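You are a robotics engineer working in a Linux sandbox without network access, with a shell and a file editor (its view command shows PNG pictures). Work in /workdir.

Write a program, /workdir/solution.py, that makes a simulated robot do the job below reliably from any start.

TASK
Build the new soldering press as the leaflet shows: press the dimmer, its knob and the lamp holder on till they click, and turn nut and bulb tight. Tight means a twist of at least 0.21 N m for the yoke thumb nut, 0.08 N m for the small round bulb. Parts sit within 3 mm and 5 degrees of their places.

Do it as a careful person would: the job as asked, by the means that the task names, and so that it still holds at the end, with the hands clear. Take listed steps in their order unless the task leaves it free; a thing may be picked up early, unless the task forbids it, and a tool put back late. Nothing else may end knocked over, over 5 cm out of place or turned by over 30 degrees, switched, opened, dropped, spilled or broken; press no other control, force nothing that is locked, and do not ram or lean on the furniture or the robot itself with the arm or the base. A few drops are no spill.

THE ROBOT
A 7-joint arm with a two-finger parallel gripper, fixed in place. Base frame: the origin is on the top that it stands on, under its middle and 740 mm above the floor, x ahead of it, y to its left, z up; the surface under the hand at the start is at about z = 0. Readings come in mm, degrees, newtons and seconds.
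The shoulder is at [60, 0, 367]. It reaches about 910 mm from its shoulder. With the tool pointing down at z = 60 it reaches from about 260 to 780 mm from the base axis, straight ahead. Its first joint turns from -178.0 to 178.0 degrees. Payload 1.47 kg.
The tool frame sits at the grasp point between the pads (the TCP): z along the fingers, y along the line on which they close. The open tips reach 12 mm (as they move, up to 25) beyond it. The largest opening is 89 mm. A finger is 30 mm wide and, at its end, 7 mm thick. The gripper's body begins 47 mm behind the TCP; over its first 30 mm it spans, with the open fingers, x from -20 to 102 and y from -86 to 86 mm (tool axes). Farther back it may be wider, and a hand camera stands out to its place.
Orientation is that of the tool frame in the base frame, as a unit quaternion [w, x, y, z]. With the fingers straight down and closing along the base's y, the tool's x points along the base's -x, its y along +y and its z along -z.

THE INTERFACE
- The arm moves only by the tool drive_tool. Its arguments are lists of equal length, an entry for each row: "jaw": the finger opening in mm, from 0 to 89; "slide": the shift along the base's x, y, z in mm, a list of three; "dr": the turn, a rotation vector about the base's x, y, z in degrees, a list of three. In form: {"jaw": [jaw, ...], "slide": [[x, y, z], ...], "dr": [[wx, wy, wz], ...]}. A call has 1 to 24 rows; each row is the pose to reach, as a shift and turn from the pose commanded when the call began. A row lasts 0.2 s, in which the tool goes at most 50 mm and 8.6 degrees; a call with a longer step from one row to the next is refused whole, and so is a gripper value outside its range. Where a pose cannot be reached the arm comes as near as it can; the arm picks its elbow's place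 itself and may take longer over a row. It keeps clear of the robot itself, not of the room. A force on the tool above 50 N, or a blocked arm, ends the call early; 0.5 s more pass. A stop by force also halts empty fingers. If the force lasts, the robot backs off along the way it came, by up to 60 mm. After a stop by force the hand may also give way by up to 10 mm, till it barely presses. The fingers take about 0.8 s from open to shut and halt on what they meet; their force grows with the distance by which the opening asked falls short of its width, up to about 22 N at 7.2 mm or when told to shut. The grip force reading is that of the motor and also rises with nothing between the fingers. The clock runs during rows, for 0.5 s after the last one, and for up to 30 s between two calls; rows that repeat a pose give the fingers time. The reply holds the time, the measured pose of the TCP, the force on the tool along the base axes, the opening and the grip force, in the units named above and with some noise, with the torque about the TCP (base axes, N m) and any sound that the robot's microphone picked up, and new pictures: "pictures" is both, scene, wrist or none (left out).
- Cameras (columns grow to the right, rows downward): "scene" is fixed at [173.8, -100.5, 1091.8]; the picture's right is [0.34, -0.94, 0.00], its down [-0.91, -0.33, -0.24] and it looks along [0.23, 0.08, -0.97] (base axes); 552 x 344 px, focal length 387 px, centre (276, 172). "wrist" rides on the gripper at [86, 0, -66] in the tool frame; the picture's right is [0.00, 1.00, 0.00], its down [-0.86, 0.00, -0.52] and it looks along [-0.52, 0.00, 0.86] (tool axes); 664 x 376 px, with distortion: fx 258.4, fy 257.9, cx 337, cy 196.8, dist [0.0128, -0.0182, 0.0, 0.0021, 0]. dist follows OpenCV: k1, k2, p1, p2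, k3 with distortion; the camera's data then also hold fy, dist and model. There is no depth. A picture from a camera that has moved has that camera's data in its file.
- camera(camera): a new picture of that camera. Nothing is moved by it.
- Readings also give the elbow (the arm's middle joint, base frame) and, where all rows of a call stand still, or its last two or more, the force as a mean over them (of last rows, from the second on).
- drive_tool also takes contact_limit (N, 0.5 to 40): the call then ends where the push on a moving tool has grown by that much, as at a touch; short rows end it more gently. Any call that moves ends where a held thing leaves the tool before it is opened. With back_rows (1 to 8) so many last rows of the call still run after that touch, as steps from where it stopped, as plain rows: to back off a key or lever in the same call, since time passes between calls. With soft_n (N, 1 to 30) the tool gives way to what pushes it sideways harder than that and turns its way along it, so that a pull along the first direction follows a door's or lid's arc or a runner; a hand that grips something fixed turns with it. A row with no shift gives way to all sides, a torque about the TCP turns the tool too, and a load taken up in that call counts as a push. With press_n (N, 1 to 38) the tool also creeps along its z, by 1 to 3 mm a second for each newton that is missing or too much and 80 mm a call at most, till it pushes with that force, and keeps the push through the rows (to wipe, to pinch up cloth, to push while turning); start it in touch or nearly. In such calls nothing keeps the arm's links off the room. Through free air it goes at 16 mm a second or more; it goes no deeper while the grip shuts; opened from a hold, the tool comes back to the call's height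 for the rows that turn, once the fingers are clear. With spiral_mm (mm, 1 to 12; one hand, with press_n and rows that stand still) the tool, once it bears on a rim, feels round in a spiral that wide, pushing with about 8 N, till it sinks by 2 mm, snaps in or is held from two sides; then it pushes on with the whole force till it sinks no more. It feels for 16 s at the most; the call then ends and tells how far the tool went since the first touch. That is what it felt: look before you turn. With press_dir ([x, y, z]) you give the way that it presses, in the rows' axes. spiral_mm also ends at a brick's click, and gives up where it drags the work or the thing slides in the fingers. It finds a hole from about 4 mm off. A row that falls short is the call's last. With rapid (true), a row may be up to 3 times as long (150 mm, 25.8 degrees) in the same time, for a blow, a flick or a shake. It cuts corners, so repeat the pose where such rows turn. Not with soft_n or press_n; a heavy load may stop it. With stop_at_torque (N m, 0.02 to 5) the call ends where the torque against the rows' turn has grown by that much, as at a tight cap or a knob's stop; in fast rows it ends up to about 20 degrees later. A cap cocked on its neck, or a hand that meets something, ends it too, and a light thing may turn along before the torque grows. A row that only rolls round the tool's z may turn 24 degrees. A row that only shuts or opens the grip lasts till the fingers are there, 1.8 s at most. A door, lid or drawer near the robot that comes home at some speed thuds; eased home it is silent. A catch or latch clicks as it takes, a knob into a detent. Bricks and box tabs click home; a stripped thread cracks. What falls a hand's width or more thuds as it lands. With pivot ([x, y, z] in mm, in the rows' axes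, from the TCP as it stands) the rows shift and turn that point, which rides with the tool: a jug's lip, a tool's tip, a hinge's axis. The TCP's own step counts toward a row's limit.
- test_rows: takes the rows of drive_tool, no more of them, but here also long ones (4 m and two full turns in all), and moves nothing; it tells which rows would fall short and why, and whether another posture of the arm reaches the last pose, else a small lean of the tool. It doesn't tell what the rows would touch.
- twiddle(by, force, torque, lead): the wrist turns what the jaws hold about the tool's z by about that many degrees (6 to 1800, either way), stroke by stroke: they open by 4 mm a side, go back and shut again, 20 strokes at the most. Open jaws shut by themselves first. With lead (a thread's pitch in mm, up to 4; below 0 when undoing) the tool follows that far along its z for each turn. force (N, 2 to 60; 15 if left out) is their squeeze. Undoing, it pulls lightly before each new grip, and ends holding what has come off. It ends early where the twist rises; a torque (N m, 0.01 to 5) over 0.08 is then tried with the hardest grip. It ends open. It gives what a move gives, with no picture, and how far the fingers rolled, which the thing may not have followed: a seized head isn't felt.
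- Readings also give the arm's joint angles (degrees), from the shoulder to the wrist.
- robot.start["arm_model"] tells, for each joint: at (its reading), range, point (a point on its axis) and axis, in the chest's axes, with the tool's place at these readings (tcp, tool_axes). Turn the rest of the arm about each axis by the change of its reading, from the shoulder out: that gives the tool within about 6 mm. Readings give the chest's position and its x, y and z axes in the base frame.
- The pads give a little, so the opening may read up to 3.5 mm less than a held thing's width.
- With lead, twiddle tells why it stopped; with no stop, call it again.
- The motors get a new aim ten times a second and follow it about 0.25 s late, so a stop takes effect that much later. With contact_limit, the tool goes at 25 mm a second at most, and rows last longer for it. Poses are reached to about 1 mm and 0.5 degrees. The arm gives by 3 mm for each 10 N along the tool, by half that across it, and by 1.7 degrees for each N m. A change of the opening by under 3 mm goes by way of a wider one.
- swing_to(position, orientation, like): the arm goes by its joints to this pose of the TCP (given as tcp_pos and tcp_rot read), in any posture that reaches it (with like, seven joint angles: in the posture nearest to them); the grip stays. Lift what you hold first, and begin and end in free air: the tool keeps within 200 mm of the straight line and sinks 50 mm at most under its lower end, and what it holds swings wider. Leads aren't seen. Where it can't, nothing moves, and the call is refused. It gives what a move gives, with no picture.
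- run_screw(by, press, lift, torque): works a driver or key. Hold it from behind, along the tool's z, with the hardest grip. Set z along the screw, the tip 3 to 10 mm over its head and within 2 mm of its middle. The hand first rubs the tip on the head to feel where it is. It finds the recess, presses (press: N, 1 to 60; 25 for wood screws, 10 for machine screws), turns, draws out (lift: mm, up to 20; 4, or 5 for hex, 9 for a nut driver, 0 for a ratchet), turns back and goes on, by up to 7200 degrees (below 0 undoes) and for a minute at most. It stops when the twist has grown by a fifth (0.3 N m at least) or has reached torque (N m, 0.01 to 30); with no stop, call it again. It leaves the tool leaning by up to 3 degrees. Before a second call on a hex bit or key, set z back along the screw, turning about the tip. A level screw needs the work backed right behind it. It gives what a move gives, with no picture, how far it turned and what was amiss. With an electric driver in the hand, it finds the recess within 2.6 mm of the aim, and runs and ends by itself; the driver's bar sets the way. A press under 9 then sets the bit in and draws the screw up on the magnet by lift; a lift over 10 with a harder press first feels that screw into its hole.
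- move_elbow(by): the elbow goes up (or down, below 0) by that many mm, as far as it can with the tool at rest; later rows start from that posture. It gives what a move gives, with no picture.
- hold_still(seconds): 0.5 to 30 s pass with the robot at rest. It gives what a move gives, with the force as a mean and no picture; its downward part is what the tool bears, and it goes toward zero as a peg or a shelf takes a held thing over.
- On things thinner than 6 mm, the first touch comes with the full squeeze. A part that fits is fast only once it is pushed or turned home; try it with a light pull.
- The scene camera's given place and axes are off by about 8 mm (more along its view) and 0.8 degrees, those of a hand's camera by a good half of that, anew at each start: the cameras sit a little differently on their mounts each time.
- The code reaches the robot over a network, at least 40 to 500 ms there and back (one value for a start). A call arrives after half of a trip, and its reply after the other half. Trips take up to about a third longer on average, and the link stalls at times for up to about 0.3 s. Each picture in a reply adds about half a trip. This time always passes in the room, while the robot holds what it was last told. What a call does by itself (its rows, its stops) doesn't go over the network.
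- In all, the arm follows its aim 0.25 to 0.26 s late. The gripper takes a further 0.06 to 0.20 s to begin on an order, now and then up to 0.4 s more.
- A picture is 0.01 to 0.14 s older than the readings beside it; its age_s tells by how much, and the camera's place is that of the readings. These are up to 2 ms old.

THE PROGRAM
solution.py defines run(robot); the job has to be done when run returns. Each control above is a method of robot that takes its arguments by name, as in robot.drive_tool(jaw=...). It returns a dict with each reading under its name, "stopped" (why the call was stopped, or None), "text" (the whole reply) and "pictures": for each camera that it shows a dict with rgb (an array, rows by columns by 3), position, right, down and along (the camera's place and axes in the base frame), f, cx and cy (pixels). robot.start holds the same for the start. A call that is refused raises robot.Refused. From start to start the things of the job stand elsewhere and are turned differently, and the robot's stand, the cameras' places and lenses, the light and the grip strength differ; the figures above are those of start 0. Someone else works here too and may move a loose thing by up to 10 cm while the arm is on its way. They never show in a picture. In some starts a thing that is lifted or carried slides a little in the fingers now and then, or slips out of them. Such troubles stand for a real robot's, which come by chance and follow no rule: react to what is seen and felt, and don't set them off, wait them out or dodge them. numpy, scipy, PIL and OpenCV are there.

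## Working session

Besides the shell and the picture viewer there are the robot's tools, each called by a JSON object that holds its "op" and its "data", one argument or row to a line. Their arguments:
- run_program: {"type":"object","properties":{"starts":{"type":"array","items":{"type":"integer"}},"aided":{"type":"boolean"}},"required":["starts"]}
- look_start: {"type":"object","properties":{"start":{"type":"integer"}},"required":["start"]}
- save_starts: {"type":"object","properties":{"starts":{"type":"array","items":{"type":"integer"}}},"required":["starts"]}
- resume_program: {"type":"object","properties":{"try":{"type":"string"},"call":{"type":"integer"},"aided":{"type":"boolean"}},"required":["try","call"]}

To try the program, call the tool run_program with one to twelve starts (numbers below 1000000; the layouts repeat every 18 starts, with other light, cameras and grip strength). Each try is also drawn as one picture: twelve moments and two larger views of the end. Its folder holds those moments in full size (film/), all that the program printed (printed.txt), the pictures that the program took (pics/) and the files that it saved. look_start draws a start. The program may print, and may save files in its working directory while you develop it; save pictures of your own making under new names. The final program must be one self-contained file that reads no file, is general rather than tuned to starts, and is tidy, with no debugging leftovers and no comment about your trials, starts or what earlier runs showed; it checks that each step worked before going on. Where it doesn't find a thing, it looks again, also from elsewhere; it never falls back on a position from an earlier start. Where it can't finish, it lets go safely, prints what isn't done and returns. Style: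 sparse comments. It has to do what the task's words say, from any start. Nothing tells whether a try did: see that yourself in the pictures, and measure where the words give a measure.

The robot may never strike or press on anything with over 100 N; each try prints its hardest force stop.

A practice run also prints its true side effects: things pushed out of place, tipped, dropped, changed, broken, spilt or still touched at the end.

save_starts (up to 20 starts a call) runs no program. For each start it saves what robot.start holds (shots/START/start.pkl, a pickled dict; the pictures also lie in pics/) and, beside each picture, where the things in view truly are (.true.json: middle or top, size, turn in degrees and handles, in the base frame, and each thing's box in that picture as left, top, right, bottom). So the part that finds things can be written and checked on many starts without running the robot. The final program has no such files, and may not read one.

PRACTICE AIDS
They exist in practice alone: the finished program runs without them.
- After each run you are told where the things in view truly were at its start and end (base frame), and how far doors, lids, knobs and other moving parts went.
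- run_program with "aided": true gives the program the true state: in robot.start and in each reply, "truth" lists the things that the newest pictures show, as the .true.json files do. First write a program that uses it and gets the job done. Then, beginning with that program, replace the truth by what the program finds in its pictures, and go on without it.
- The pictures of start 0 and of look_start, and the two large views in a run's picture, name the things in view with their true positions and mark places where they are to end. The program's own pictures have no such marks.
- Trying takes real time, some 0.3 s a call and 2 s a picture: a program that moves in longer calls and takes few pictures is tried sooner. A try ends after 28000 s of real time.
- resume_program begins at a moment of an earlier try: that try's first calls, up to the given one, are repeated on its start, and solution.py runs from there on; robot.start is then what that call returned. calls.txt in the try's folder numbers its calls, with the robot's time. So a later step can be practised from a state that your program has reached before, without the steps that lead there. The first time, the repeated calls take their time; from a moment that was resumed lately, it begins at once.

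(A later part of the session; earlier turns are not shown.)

```bash
cd /workdir && cat > dev/show.sh <<'E'
#!/bin/bash
# show.sh RUN START [grep -v pattern]
sed -E "s/[\"']stopped in row [0-9]*: the force on the tool changed[^]]*/TOUCH/; s/'mean force: [^']*',? ?//; s/stopped in row [0-9]*: //; s/; the commanded pose is now the measured one//; s/the tool went since the first touch/went/; s/np.float64//g" runs/$(printf %03d $1)_start$2/notes.txt | grep -v "${3:-XXXX}" | cut -c1-${4:-190}
E
chmod +x dev/show.sh; dev/show.sh 11 7 'close\|plan\|before\|in hand\|refit\|found' ; echo; dev/show.sh 11 17 'close\|plan\|before\|in hand\|refit\|found'; echo;  dev/show.sh 11 14 'close\|plan\|before\|in hand\|refit\|found\|File\|\^\|~'
```

```text
33/53s ===== dimmer
55/90s    at [0.8 0.1 0.5] F [-3.3 0.1 1.2] M [5.0 7.0 -2.0] 54.1 [TOUCH]
56/93s    at [0.8 0.0 0.4] F [-3.6 -0.2 2.6] M [3.0 9.0 -5.0] 54.1 []
57/95s    at [1.4 -0.4 -0.4] F [-4.8 -1.0 4.1] M [-1.0 1.0 -6.0] 54.1 ['heard: snap']
62/101s    at [1.4 -0.4 -0.4] F [-0.7 0.2 0.1] M [1.0 4.0 -1.0] 54.1 []
70/112s seated dimmer score 0.86 support 0.64 n 364 [-0.1 0.5 -0.7] tilt 0.4 0.3
70/112s ===== knob
94/154s    at [-0.0 -1.1 1.1] F [-0.7 -0.2 0.8] M [2.0 -2.0 2.0] 21.4 ['heard: snap', TOUCH]
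95/156s    at [-0.1 -1.0 1.1] F [-0.1 -0.2 0.3] M [0.0 2.0 3.0] 21.4 []
101/162s seated knob score 0.72 support 0.55 n 186 [-0.3 0.4 1.5] tilt 0.7 164.9
101/162s ===== holder
126/207s    at [0.3 -0.5 2.3] F [-1.1 -0.8 0.9] M [1.0 3.0 1.0] 35.9 [TOUCH]
127/209s    at [0.3 -0.3 2.1] F [-2.8 -1.1 2.6] M [-5.0 12.0 -1.0] 35.9 []
128/212s    at [1.0 -0.5 1.1] F [-3.5 -2.3 4.4] M [-3.0 17.0 3.0] 35.9 ['heard: snap']
134/219s    at [0.9 -0.5 1.1] F [-1.7 -1.6 -1.0] M [-2.0 17.0 6.0] 35.9 []
142/230s pull [0.0 0.0 1.0] 7 [4.0 0.7 -10.9]
142/230s    at [-0.1 -0.4 6.7] F [0.8 -0.4 -3.9] M [0.0 1.0 3.0] 35.9 ['heard: pop']
143/231s    at [0.6 -1.0 2.3] F [-0.6 -0.8 2.4] M [-4.0 -2.0 -1.0] 35.9 []
144/234s    at [0.4 -0.8 2.2] F [0.2 -1.3 2.8] M [-4.0 2.0 -2.0] 35.9 []
145/236s    at [0.5 -0.6 1.1] F [0.6 -2.4 4.4] M [-3.0 11.0 7.0] 35.9 ['heard: snap']
150/242s    at [0.5 -0.6 1.1] F [0.4 -0.3 0.3] M [2.0 6.0 5.0] 35.9 []
164/262s pull [1.0 0.0 0.0] 13 [-14.5 -1.2 8.1]
164/262s    at [0.6 -0.8 1.0] F [-14.6 -1.3 7.7] M [2.0 13.0 12.0] 35.9 []
165/263s    at [0.3 -0.7 1.0] F [0.1 -0.1 -0.4] M [1.0 21.0 25.0] 35.9 []
166/265s    at [0.3 -0.8 0.9] F [-0.7 -1.2 3.0] M [8.0 18.0 16.0] 35.9 []
167/268s    at [0.3 -0.8 0.9] F [-1.2 -1.5 4.6] M [4.0 19.0 14.0] 35.9 []
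168/270s    at [0.4 -0.8 0.9] F [-1.8 -1.8 6.4] M [4.0 20.0 13.0] 35.9 []
169/272s    at [0.4 -0.7 0.9] F [-2.9 -2.1 8.7] M [4.0 21.0 13.0] 35.9 []
170/275s    at [0.3 -0.8 0.9] F [-3.9 -2.9 11.6] M [0.0 17.0 7.0] 35.9 []
171/277s    at [0.3 -0.7 0.9] F [-5.2 -2.9 14.5] M [0.0 18.0 8.0] 35.9 []
172/280s    at [-0.2 -0.7 -1.1] F [-6.5 -3.2 17.4] M [-9.0 19.0 11.0] 35.9 []
173/282s    at [-0.3 -0.9 -1.6] F [-8.8 -2.9 23.1] M [-3.0 26.0 9.0] 35.9 []
179/289s    at [-0.3 -0.9 -1.6] F [3.2 1.6 0.3] M [14.0 13.0 11.0] 35.9 []
186/297s seated holder score 0.83 support 0.70 n 302 [0.1 0.3 1.2] tilt 0.7 -59.9
186/297s ===== bulb
212/348s    at [-0.0 -0.3 8.4] F [-0.8 -0.2 2.9] M [-3.0 2.0 -4.0] 44.3 ['heard: pop', TOUCH]
213/351s    at [0.7 -0.4 7.1] F [-2.8 -0.6 4.4] M [4.0 11.0 0.0] 44.3 []
214/354s    at [0.7 -1.4 6.7] F [-0.3 1.7 3.3] M [4.0 -1.0 0.0] 44.3 []
215/354s truth [(' nut', 8.0, -148.0, 0), ('lder', 43.0, 40.0, 1), ('bulb', 86.0, 97.0, 1)]
218/359s    at [-0.1 -0.5 5.1] F [0.1 -0.2 0.4] M [-1.0 2.0 4.0] 45.0 []
219/362s    at [0.3 -0.8 4.6] F [-1.2 -0.5 2.6] M [3.0 2.0 3.0] 45.0 []
220/365s    at [0.3 -1.3 4.2] F [-0.3 -0.6 3.9] M [-2.0 -5.0 1.0] 45.0 []
221/365s truth [(' nut', 8.0, -148.0, 0), ('lder', 43.0, 35.0, 1), ('bulb', 85.0, -23.0, 1)]
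224/370s    at [0.2 -0.6 2.9] F [0.2 -0.2 0.2] M [-1.0 2.0 0.0] 44.5 []
225/373s    at [0.8 -0.9 2.3] F [-0.6 -0.6 2.6] M [-5.0 1.0 -2.0] 44.5 []
226/376s    at [0.6 -1.4 1.9] F [-2.5 0.0 5.5] M [6.0 2.0 2.0] 44.5 []
227/376s truth [(' nut', 8.0, -148.0, 0), ('lder', 43.0, 34.0, 1), ('bulb', 84.0, -143.0, 1)]
230/382s    at [0.1 -0.7 -0.4] F [0.1 -0.1 0.2] M [0.0 -1.0 -2.0] 44.3 []
231/385s    at [0.4 -1.6 -0.7] F [-1.7 -0.6 3.3] M [0.0 6.0 1.0] 44.3 []
232/388s    at [0.2 -1.9 -1.2] F [-1.1 -1.3 4.0] M [5.0 -2.0 3.0] 44.3 []
233/388s truth [(' nut', 8.0, -148.0, 0), ('lder', 43.0, 31.0, 1), ('bulb', 83.0, 97.0, 1)]
236/394s    at [0.2 -0.9 -2.4] F [-0.1 -0.1 0.2] M [3.0 -1.0 -3.0] 44.6 []
237/396s    at [0.4 -1.1 -2.9] F [-1.6 -1.4 3.4] M [0.0 3.0 0.0] 44.6 []
238/399s    at [-0.2 -2.0 -3.5] F [-0.6 -0.6 4.6] M [2.0 2.0 2.0] 44.6 []
239/399s truth [(' nut', 8.0, -148.0, 0), ('lder', 43.0, 29.0, 1), ('bulb', 82.0, -24.0, 1)]
242/405s    at [-1.2 -0.7 -5.3] F [-0.1 -0.1 0.3] M [0.0 -2.0 -3.0] 44.3 []
243/408s    at [-0.3 0.1 -5.8] F [-0.1 -0.2 3.2] M [2.0 1.0 4.0] 44.3 []
244/411s    at [-0.1 -0.8 -6.3] F [-0.9 -0.2 3.5] M [0.0 1.0 -2.0] 44.3 []
245/411s truth [(' nut', 8.0, -148.0, 0), ('lder', 43.0, 25.0, 1), ('bulb', 81.0, -143.0, 1)]
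248/416s    at [-1.6 0.0 -8.0] F [0.0 0.1 0.1] M [-2.0 1.0 -4.0] 44.3 []
249/420s    at [-0.7 -0.2 -8.2] F [-2.2 0.2 4.0] M [-3.0 8.0 4.0] 44.3 []
250/423s    at [-1.2 -1.0 -7.9] F [-1.2 0.0 4.7] M [4.0 -2.0 0.0] 44.3 []
251/423s truth [(' nut', 8.0, -148.0, 0), ('lder', 44.0, -72.0, 3), ('bulb', 81.0, 97.0, 3)]
254/428s    at [-1.8 0.2 -9.6] F [-0.2 -0.2 -0.1] M [1.0 2.0 -1.0] 44.2 []
255/432s    at [-0.7 0.4 -10.9] F [-2.1 -1.0 6.5] M [-1.0 9.0 4.0] 44.2 []
256/435s    at [-1.7 -1.1 -10.5] F [-1.8 0.3 4.6] M [6.0 1.0 5.0] 44.2 []
257/435s truth [(' nut', 8.0, -148.0, 0), ('lder', 44.0, 164.0, 4), ('bulb', 81.0, -27.0, 4)]
260/441s    at [-2.9 0.5 -12.0] F [-0.1 -0.1 0.1] M [-1.0 0.0 1.0] 44.6 []
261/445s    at [-1.5 0.6 -13.1] F [-1.2 -0.5 3.0] M [1.0 1.0 2.0] 44.6 []
262/448s    at [-2.1 -0.8 -12.9] F [-1.4 -1.2 5.3] M [5.0 2.0 4.0] 44.6 []
263/448s truth [(' nut', 8.0, -148.0, 0), ('lder', 44.0, 41.0, 4), ('bulb', 81.0, -150.0, 4)]
266/454s    at [-3.0 1.1 -14.9] F [0.5 -0.0 0.4] M [1.0 -6.0 2.0] 43.9 []
267/458s    at [-2.8 1.1 -16.9] F [-2.2 0.4 6.5] M [2.0 12.0 2.0] 43.9 []
268/461s    at [-2.1 0.5 -16.9] F [0.1 -0.1 3.5] M [0.0 -2.0 1.0] 43.9 []
269/461s truth [(' nut', 8.0, -148.0, 0), ('lder', 44.0, -78.0, 4), ('bulb', 81.0, 90.0, 4)]
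272/466s    at [-2.4 1.4 -18.7] F [0.2 -0.1 0.1] M [2.0 3.0 5.0] 44.0 []
273/469s    at [-0.6 1.6 -20.7] F [-2.6 -1.6 4.2] M [1.0 5.0 2.0] 44.0 []
274/472s    at [-2.1 0.7 -20.7] F [-0.5 1.6 5.2] M [3.0 3.0 1.0] 44.5 []
275/472s truth [(' nut', 8.0, -148.0, 0), ('lder', 44.0, 161.0, 2), ('bulb', 81.0, -31.0, 3)]
278/478s    at [-2.9 1.8 -22.3] F [0.2 -0.1 0.0] M [-1.0 0.0 1.0] 44.1 []
279/481s    at [-1.1 1.9 -24.5] F [-2.9 -0.4 3.4] M [-1.0 13.0 4.0] 45.2 []
280/484s    at [-1.5 0.0 -24.4] F [-0.6 0.6 5.8] M [2.0 -2.0 1.0] 44.7 []
281/484s truth [(' nut', 8.0, -148.0, 0), ('lder', 44.0, 44.0, 3), ('bulb', 81.0, -154.0, 3)]
284/490s    at [-2.4 2.9 -26.2] F [0.2 0.1 0.3] M [0.0 -1.0 2.0] 44.1 []
285/492s    at [-2.0 2.3 -30.9] F [-1.5 0.9 3.7] M [2.0 1.0 1.0] 43.2 []
286/495s    at [-1.6 2.1 -34.7] F [0.3 -0.5 0.0] M [1.0 0.0 0.0] 46.7 ['the held thing left the tool']
287/495s truth [(' nut', 8.0, -148.0, 0), ('lder', 44.0, -57.0, 1), ('bulb', 81.0, 105.0, 1)]

34/54s ===== dimmer
61/97s    at [-0.3 -0.4 0.5] F [-0.8 0.5 0.8] M [-1.0 -4.0 -1.0] 30.1 []
62/99s    at [-0.2 -0.5 0.3] F [-0.8 0.0 2.7] M [2.0 3.0 0.0] 30.1 []
63/101s    at [-0.5 -0.6 -0.7] F [-1.9 -0.7 4.8] M [5.0 -9.0 0.0] 30.1 ['heard: snap']
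68/107s    at [-0.5 -0.7 -0.7] F [-0.2 -1.0 -0.0] M [-3.0 -8.0 -3.0] 30.1 []
75/115s seated dimmer score 0.85 support 0.64 n 347 [-0.5 0.3 -0.6] tilt 0.9 0.5
75/115s ===== knob
100/153s    at [-0.4 0.4 11.4] F [-0.1 0.3 0.7] M [-1.0 0.0 1.0] 22.1 [TOUCH]
101/157s    at [-1.1 2.1 -0.8] F [-0.3 0.4 5.7] M [-1.0 3.0 0.0] 22.1 ['went: [0.7, 1.8, -11.7]', 'heard: snap', 'it sank and bears again, or is held from two sides']
102/158s    at [-1.1 2.1 -0.8] F [0.6 0.2 0.3] M [-3.0 6.0 0.0] 22.1 []
105/162s pull [0.0 0.0 1.0] 2 [1.0 -0.4 -2.9]
105/162s    at [-1.0 2.3 1.1] F [-0.4 -0.1 -0.0] M [-2.0 -1.0 2.0] 22.1 ['heard: pop, pop']
106/163s    at [-1.3 2.1 -0.6] F [-0.9 1.1 -0.8] M [1.0 1.0 2.0] 22.1 ['heard: snap']
107/164s    at [-1.3 2.3 -0.6] F [-0.0 0.2 0.2] M [-1.0 1.0 2.0] 22.1 []
113/171s seated knob score 0.81 support 0.59 n 180 [-0.3 0.7 0.5] tilt 3.0 -165.1
113/171s ===== holder
137/204s    at [0.2 0.2 10.0] F [0.3 -0.4 -0.5] M [4.0 1.0 1.0] 35.6 [TOUCH]
138/210s    at [-1.5 0.2 0.0] F [-0.7 -0.1 6.4] M [1.0 -1.0 -2.0] 35.6 ['went: [-1.5, 1.9, -9.9]', 'heard: snap', 'it sank and bears again, or is held from two sides']
139/212s    at [-1.5 0.2 0.0] F [0.5 -0.1 0.6] M [5.0 -2.0 -1.0] 35.6 []
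147/226s seated holder score 0.78 support 0.68 n 302 [-0.6 0.0 0.7] tilt 0.5 -90.6
147/226s ===== bulb
170/265s    at [-0.0 0.3 7.7] F [0.1 0.3 0.4] M [3.0 -3.0 1.0] 44.3 ['heard: pop', TOUCH]
187/292s    at [-0.4 -0.2 7.8] F [0.2 -0.3 0.6] M [3.0 0.0 0.0] 44.8 []
188/295s    at [-0.4 -0.0 7.7] F [-0.7 0.2 1.4] M [0.0 1.0 2.0] 44.8 ['the torque grew by the amount asked']
189/295s truth [(' nut', 8.0, -133.0, 0), ('lder', 44.0, 168.0, 1)]

33/50s ===== dimmer
55/82s    at [-0.6 -0.0 4.8] F [0.5 -0.2 0.3] M [-3.0 2.0 -1.0] 53.9 [TOUCH]
56/84s    at [-1.4 -0.2 -0.6] F [-1.5 1.2 5.5] M [-2.0 -3.0 2.0] 53.9 ['went: [-1.1, 0.5, -6.2]', 'heard: snap', 'it sank and bears again, or is held from two sides']
57/86s    at [-1.4 -0.2 -0.6] F [0.1 0.5 0.1] M [-6.0 4.0 3.0] 53.9 []
60/90s pull [0.0 0.0 1.0] 2 [0.6 -0.3 -2.7]
60/90s    at [-1.6 -0.2 1.4] F [0.8 -0.9 -0.1] M [-5.0 -3.0 2.0] 53.9 ['heard: pop']
61/91s    at [-1.7 0.1 0.4] F [1.4 -1.2 2.5] M [-9.0 -4.0 4.0] 53.9 []
62/93s    at [-1.5 -0.4 -0.6] F [1.2 -2.7 2.3] M [-4.0 -1.0 1.0] 53.9 ['heard: snap']
68/100s    at [-1.4 -0.3 -0.6] F [1.1 -1.5 3.5] M [-5.0 -2.0 2.0] 53.9 []
75/108s seated dimmer score 0.81 support 0.61 n 373 [0.5 -0.4 -0.6] tilt 0.9 -0.1
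75/108s ===== knob
Traceback (most recent call last):
<run_path>.Trouble: stopped on the way: the held thing left the tool
```

```bash
cd /workdir && dev/show.sh 11 0 'closed\|plan\|found\|File\|\^\|~' 130 | sed -E 's/\[[-0-9. ]*\] *$//' ; echo; dev/show.sh 11 6 'close\|plan\|before\|found\|File\|\^\|~\|refit base' 130| sed -E 's/\[[-0-9. ]*\] *$//'
```

```text
31/41s ===== left rod
38/48s close left rod 2 score 0.92 support 0.67 n 280 (0.6 0.2) 
42/54s before left rod score 0.97 support 0.72 n 142 (3.7 0.9) (0.4 0.1)
46/58s in hand left rod support 0.56 n 131 [-0.1 -0.8 0.1] [0.1 -0.1 0.1] 
51/69s in hand left rod support 0.06 n 124 [-0.0 -0.0 -0.1] [-0.0 0.0 0.0] 
51/69s refit base support 0.74 n 588 [0.1 -0.1 -0.0] 
54/72s map left rod [0.1 1.2] [1.1 0.5 0.1] -- 
57/76s map left rod [1.0 0.5] [0.9 0.2 -0.3] -- 
60/79s map left rod [0.1 0.4] [0.7 1.1 -0.3] -- 
63/83s map left rod [0.0 -0.4] [0.5 -0.3 -0.3] -- 
66/86s map left rod [0.8 -1.4] [0.1 -0.5 -0.1] -- 
69/89s map left rod [2.4 -0.7] [1.9 0.2 -0.2] -- 
72/93s map left rod [-0.7 0.6] [-0.1 1.2 -0.0] -- 
75/96s map left rod [-1.9 0.1] [-1.0 0.2 -0.2] -- 
78/100s map left rod [1.0 -1.4] [-0.4 -1.8 -0.2] -- 
81/103s map left rod [1.7 -0.9] [1.9 -0.4 -0.1] -- 
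84/107s map left rod [0.5 1.6] [-0.3 1.7 -5.3] IN 
87/110s map left rod [-1.7 0.4] [-0.4 -0.1 0.1] -- 
90/114s map left rod [-0.3 -1.9] [-0.1 -1.6 -0.0] -- 
93/117s    at [0.1 2.7 34.8] F [-0.5 0.8 -2.1] M [0.0 2.0 5.0] 12.2 [TOUCH]
95/121s    at [-0.0 2.5 0.9] F [0.7 -0.8 -2.1] M [4.0 1.0 -1.0] 12.2 [TOUCH]
105/130s seated left rod score 0.83 support 0.58 n 235 [-0.0 0.1 0.1] tilt 0.1 -30.0
105/130s ===== right rod
112/139s close right rod 2 score 0.93 support 0.68 n 280 (0.5 0.1) 
116/145s before right rod score 0.92 support 0.67 n 142 (1.7 0.3) (0.3 0.1)
120/149s in hand right rod support 0.46 n 119 [0.1 0.3 0.1] [-0.0 -0.0 -0.0] 
125/158s in hand right rod support 0.34 n 121 [0.1 0.1 -0.0] [0.0 0.1 -0.0] 
125/158s refit base support 0.75 n 870 [-0.4 -0.3 -0.1] 
128/164s    at [0.1 0.6 -0.8] F [0.3 0.6 0.7] M [4.0 7.0 1.0] 11.9 
136/171s seated right rod score 0.79 support 0.54 n 225 [-0.0 0.5 0.6] tilt 0.2 -149.9
136/171s ===== left spacer
142/180s close left spacer 2 score 0.93 support 0.77 n 185 (0.4 0.7) 
147/185s before left spacer score 0.98 support 0.73 n 86 (2.1 1.0) (0.1 0.6)
151/190s in hand left spacer support 0.39 n 27 [0.1 0.0 0.1] [0.0 -0.0 -0.0] 
156/197s in hand left spacer support 0.49 n 25 [-0.7 0.0 -0.7] [-0.0 0.0 -0.0] 
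156/197s refit left rod support 0.69 n 121 [0.1 0.0 -0.2] 
160/202s map left spacer [0.3 -0.7] [0.1 0.2 -5.2] IN 
163/206s map left spacer [1.0 0.2] [1.0 -0.1 -5.7] IN 
166/210s map left spacer [-0.1 0.2] [0.2 0.8 -5.6] IN 
169/214s map left spacer [-0.8 0.5] [-1.5 0.9 -0.5] -- 
172/217s map left spacer [0.3 -0.8] [-0.7 0.3 -0.6] -- 
175/221s map left spacer [0.9 0.2] [1.0 -0.5 -4.8] IN 
178/225s map left spacer [0.2 0.6] [-0.1 1.1 -5.1] IN 
181/229s map left spacer [-1.0 -0.1] [-1.5 0.2 -0.5] -- 
184/232s map left spacer [-0.3 -0.9] [-0.4 -1.4 -0.6] -- 
189/246s    at [0.0 0.5 0.3] F [0.1 -0.1 1.3] M [1.0 1.0 -1.0] 20.2 [TOUCH]
198/256s seated left spacer score 1.01 support 0.70 n 146 [-0.2 -0.0 0.8] tilt 2.2 90.1
198/256s ===== right spring
205/264s close right spring 2 score 0.71 support 0.46 n 182 (2.8 1.0) 
210/273s before right spring score 0.64 support 0.39 n 91 (1.5 0.1) (0.6 0.8)
214/277s in hand right spring support 0.28 n 61 [-0.3 0.0 -0.4] [0.0 0.0 -0.0] 
219/284s in hand right spring support 0.37 n 60 [-0.3 -0.0 -0.2] [0.0 0.1 -0.0] 
219/284s refit right rod support 0.56 n 136 [-0.0 -0.0 -0.2] 
223/290s map right spring [0.2 0.1] [-1.5 0.1 -2.1] -- 
226/294s map right spring [0.1 0.1] [-0.1 0.2 -2.2] -- 
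229/298s map right spring [0.1 1.3] [-1.2 0.5 -2.0] -- 
232/302s map right spring [-0.5 0.4] [-1.3 0.1 -2.2] -- 
235/305s map right spring [0.1 -0.4] [-0.2 -0.4 -2.3] -- 
238/309s map right spring [0.9 0.3] [0.5 -0.0 -2.3] -- 
241/314s map right spring [0.3 0.9] [-0.4 1.7 -2.3] -- 
244/318s map right spring [-1.7 0.3] [-2.0 0.1 -2.1] -- 
247/321s map right spring [0.2 -1.0] [-0.2 -1.6 -2.3] -- 
250/325s    at [-0.9 -0.1 116.2] F [0.3 0.3 0.7] M [0.0 -1.0 -1.0] 18.5 [TOUCH]
252/327s    at [-0.5 0.7 116.1] F [0.1 0.0 0.8] M [4.0 -1.0 1.0] 18.5 [TOUCH]
254/329s    at [0.2 -0.7 116.2] F [-0.3 0.2 1.3] M [-4.0 3.0 0.0] 18.5 [TOUCH]
256/331s    at [0.5 0.9 116.3] F [-0.1 -0.3 0.1] M [3.0 0.0 -2.0] 18.5 [TOUCH]
258/333s    at [-1.0 0.3 116.0] F [-0.5 0.6 1.0] M [-2.0 0.0 2.0] 18.5 [TOUCH]
260/335s    at [0.2 0.1 116.2] F [0.2 -0.1 0.5] M [1.0 4.0 1.0] 18.5 [TOUCH]
262/337s    at [-0.4 0.3 116.1] F [-0.2 0.0 0.9] M [-1.0 2.0 1.0] 18.5 [TOUCH]
264/339s    at [-0.5 -0.2 116.1] F [-0.1 0.3 -0.1] M [3.0 2.0 -3.0] 18.5 [TOUCH]
271/347s seated right spring score 0.37 support 0.12 n 149 [4.4 0.3 1.6] tilt 3.0 90.1
271/347s ===== yoke
278/353s close yoke 2 score 1.16 support 0.82 n 404 (0.2 0.2) 
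283/358s before yoke score 0.82 support 0.72 n 138 (0.4 0.3) (0.3 0.2)
287/363s in hand yoke support 0.56 n 73 [0.2 -0.1 0.1] [0.0 -0.1 -0.1] 
Traceback (most recent call last):
<run_path>.Trouble: stopped on the way: the held thing left the tool


39/65s ===== left rod
55/84s in hand left rod support 0.41 n 109 [-0.1 -0.3 0.0] [0.1 -0.2 -0.2] 
60/94s in hand left rod support 0.20 n 104 [-0.1 -0.0 -0.1] [-0.0 -0.0 0.0] 
63/97s map left rod [-0.7 0.8] [-0.2 0.0 -5.1] IN 
66/101s map left rod [0.7 -0.4] [0.4 1.0 -0.7] -- 
69/105s map left rod [-1.0 1.9] [-0.4 1.9 -0.0] -- 
72/108s map left rod [-1.2 0.6] [-0.1 0.3 -6.3] IN 
75/112s map left rod [-0.6 0.3] [-0.5 -0.3 -5.5] IN 
78/116s map left rod [0.7 0.2] [1.9 0.7 -0.3] -- 
81/119s map left rod [-0.0 2.3] [0.0 2.0 -0.4] -- 
84/122s map left rod [-1.7 0.3] [-1.9 0.6 -0.0] -- 
87/126s map left rod [1.0 -1.7] [1.5 -1.2 -0.5] -- 
90/129s map left rod [3.3 -0.5] [4.1 0.0 -0.4] -- 
93/133s map left rod [0.9 1.6] [0.2 2.3 -0.3] -- 
96/136s map left rod [-2.6 0.8] [-2.5 0.9 -0.3] -- 
99/140s map left rod [-1.0 -1.9] [0.4 -1.9 -0.5] -- 
102/143s    at [0.1 0.9 35.2] F [0.6 0.1 -1.3] M [-5.0 -4.0 -3.0] 12.1 [TOUCH]
104/145s    at [-0.3 1.6 35.1] F [-0.1 -0.6 1.6] M [10.0 3.0 -1.0] 12.1 [TOUCH]
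106/147s    at [0.9 -0.8 35.0] F [0.4 0.5 0.7] M [5.0 3.0 2.0] 12.1 [TOUCH]
108/149s    at [0.8 0.8 35.0] F [0.3 -0.3 -0.5] M [-2.0 -4.0 0.0] 12.1 [TOUCH]
110/151s    at [-0.7 -0.7 35.0] F [-0.2 -0.1 -1.8] M [4.0 -1.0 -1.0] 12.1 [TOUCH]
112/153s    at [1.1 0.1 35.1] F [1.6 0.3 -1.1] M [-1.0 -4.0 1.0] 12.1 [TOUCH]
114/154s    at [0.9 -0.3 35.1] F [0.6 -0.7 -1.4] M [0.0 -3.0 -1.0] 12.1 [TOUCH]
116/156s    at [1.1 0.1 34.8] F [-0.6 0.8 -2.0] M [1.0 -1.0 -1.0] 12.1 [TOUCH]
123/163s seated left rod score 0.31 support 0.06 n 222 [2.3 0.3 0.6] tilt 1.7 -29.9
123/163s ===== right rod
138/181s in hand right rod support 0.35 n 117 [-0.1 0.0 -0.2] [-0.0 0.0 0.0] 
143/192s in hand right rod support 0.19 n 116 [-0.1 0.1 -0.1] [-0.1 0.0 0.0] 
146/195s    at [0.5 0.1 35.6] F [-1.3 0.8 -1.2] M [-1.0 1.0 2.0] 12.0 [TOUCH]
148/199s    at [-0.4 0.7 -0.8] F [-0.7 1.5 -0.6] M [1.0 7.0 -2.0] 12.0 
156/207s seated right rod score 0.62 support 0.37 n 272 [-1.6 2.4 -0.1] tilt 0.8 -149.8
156/207s ===== left spacer
171/224s in hand left spacer support 0.36 n 28 [0.3 0.0 0.3] [-0.0 -0.0 0.0] 
176/230s in hand left spacer support 0.52 n 29 [0.3 0.0 0.4] [0.0 -0.0 -0.0] 
176/230s refit left rod support 0.01 n 114 [0.0 0.0 -0.0] 
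180/235s map left spacer [0.1 -0.0] [-0.4 0.2 -5.3] IN 
183/239s map left spacer [0.9 -0.1] [-0.3 -0.1 -5.2] IN 
186/243s map left spacer [-0.5 0.5] [-0.5 0.7 -4.8] IN 
189/247s map left spacer [-0.7 0.3] [-1.0 0.7 -4.2] IN 
192/251s map left spacer [-0.1 -0.7] [0.1 -0.2 -5.0] IN 
195/255s map left spacer [0.0 0.3] [1.9 0.2 -5.6] IN 
198/259s map left spacer [0.2 1.2] [0.1 1.6 -4.8] IN 
201/262s map left spacer [-1.2 1.1] [-1.0 -0.7 -5.4] IN 
204/266s map left spacer [-0.6 -2.0] [0.2 -0.6 -4.7] IN 
209/280s    at [0.2 -0.2 -1.1] F [0.3 -0.1 1.7] M [1.0 1.0 -4.0] 20.7 [TOUCH]
217/291s seated left spacer score 1.06 support 0.57 n 138 [-2.9 -0.3 -0.2] tilt 3.5 75.3
217/291s ===== right spring
233/311s in hand right spring support 0.35 n 61 [-0.3 0.0 -0.3] [-0.0 0.1 -0.0] 
238/318s in hand right spring support 0.28 n 61 [-0.2 0.0 -0.2] [-0.0 0.1 0.0] 
238/318s refit right rod support 0.28 n 136 [0.3 -0.0 -0.1] 
242/324s map right spring [-0.4 0.6] [-0.0 -0.3 -4.2] IN 
245/328s map right spring [-0.3 0.3] [-0.0 0.8 -1.8] -- 
248/332s map right spring [0.2 0.8] [-0.8 0.9 -1.7] -- 
251/336s map right spring [-0.7 0.2] [-0.1 0.1 -5.3] IN 
254/340s map right spring [0.2 0.4] [0.4 -0.2 -5.4] IN 
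257/344s map right spring [1.9 -0.4] [-0.0 0.4 -1.8] -- 
260/348s map right spring [-0.3 1.4] [-0.1 1.1 -1.8] -- 
263/352s map right spring [-1.3 0.2] [-1.0 -0.4 -6.5] IN 
266/355s map right spring [-0.5 -1.0] [-0.5 -1.2 -1.7] -- 
270/366s    at [-0.5 0.7 -2.0] F [-0.2 -1.4 -0.4] M [-4.0 3.0 -2.0] 18.4 
278/375s seated right spring score 0.42 support 0.17 n 164 [0.9 0.9 2.3] tilt 4.6 0.0
278/375s ===== yoke
292/391s in hand yoke support 0.32 n 71 [0.0 0.0 0.1] [-0.0 0.1 0.2] 
297/398s in hand yoke support 0.57 n 72 [0.5 -0.2 0.2] [0.0 -0.1 -0.0] 
300/403s    at [0.7 -0.4 -0.1] F [-0.7 0.5 -0.1] M [2.0 -5.0 2.0] 32.0 [TOUCH]
307/409s seated yoke score 0.91 support 0.56 n 343 [-0.0 0.1 -2.7] tilt 6.7 -0.1
307/409s ===== nut
324/429s in hand nut support 0.28 n 71 [-0.5 -0.0 -0.5] [0.0 -0.1 0.0] 
329/435s in hand nut support 0.66 n 77 [-0.8 -0.5 -0.2] [-0.0 0.3 0.0] 
331/437s    at [0.4 -0.1 16.7] F [-0.8 0.6 0.2] M [2.0 -1.0 1.0] 29.7 [TOUCH]
332/440s    at [0.3 0.1 7.1] F [-4.7 -0.2 5.2] M [8.0 8.0 4.0] 29.7 
333/443s    at [0.7 0.3 7.0] F [-6.4 2.5 6.2] M [1.0 2.0 3.0] 29.7 
334/443s truth [(' nut', 227.0, -147.0, 0), ('lder', 18.0, -7.0, 90)]
337/448s    at [-0.1 -0.7 4.9] F [0.0 1.4 0.3] M [10.0 1.0 1.0] 30.2 
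338/450s    at [0.2 0.2 4.5] F [-1.4 1.0 3.4] M [12.0 2.0 2.0] 30.2 
339/453s    at [0.7 -0.1 4.1] F [-6.8 2.4 4.4] M [5.0 8.0 3.0] 30.2 
340/453s truth [(' nut', 227.0, 94.0, 0), ('lder', 18.0, -7.0, 90)]
343/457s    at [-0.2 -0.4 1.9] F [-0.3 1.9 0.8] M [3.0 1.0 0.0] 29.8 
344/460s    at [0.4 0.1 1.3] F [-2.8 -0.2 4.4] M [5.0 8.0 2.0] 29.8 
345/463s    at [1.1 0.0 0.9] F [-6.8 2.8 5.9] M [-4.0 6.0 1.0] 29.8 
346/463s truth [(' nut', 226.0, -25.0, 0), ('lder', 18.0, -7.0, 90)]
349/467s    at [-0.3 -0.3 -1.3] F [0.1 1.7 0.8] M [1.0 2.0 -2.0] 29.9 
350/470s    at [0.4 0.2 -1.6] F [-4.2 0.5 4.2] M [7.0 2.0 3.0] 29.9 
351/472s    at [0.8 0.4 -1.9] F [-1.6 0.8 0.7] M [-2.0 -8.0 17.0] 29.9 ['the torque grew by the amount asked']
352/472s truth [(' nut', 226.0, -121.0, 0), ('lder', 18.0, -7.0, 90)]
```

```bash
cd /workdir && wc -l src/*.py dev/*.py && ls runs | tail -30
```

```text
    90 src/10_geometry.py
   201 src/20_shapes.py
   188 src/30_parts.py
   148 src/40_kinematics.py
   203 src/45_fitting.py
    72 src/47_search.py
   167 src/50_arm.py
   228 src/55_watch.py
   161 src/60_grasp.py
    80 src/65_handle.py
   132 src/70_job.py
     6 dev/allscenes.py
    47 dev/arm0.py
    33 dev/base0.py
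    11 dev/build.py
    15 dev/cam.py
    15 dev/crops.py
    92 dev/exp1.py
    11 dev/fk0.py
    15 dev/gripview.py
   233 dev/k.py
    13 dev/leaf.py
    99 dev/lib.py
    12 dev/m1.py
    30 dev/m2.py
    33 dev/m3.py
    37 dev/m4.py
    22 dev/m5.py
    45 dev/measure.py
     8 dev/mont.py
    47 dev/survey0.py
    12 dev/t1.py
    20 dev/t10.py
    15 dev/t11.py
    23 dev/t12.py
    16 dev/t13.py
    10 dev/t2.py
     8 dev/t3.py
     9 dev/t4.py
    16 dev/t5.py
    22 dev/t6.py
    16 dev/t7.py
    17 dev/t8.py
    20 dev/t9.py
    64 dev/wrap.py
  2762 total
004_start0
005_start12
006_start12
007_start12
008_start0
008_start1
008_start10
008_start11
008_start2
008_start3
008_start4
008_start5
008_start6
008_start7
008_start8
008_start9
009_start11
009_start12
009_start13
009_start14
009_start15
009_start16
009_start17
010_start12
010_start7
011_start0
011_start14
011_start17
011_start6
011_start7
```

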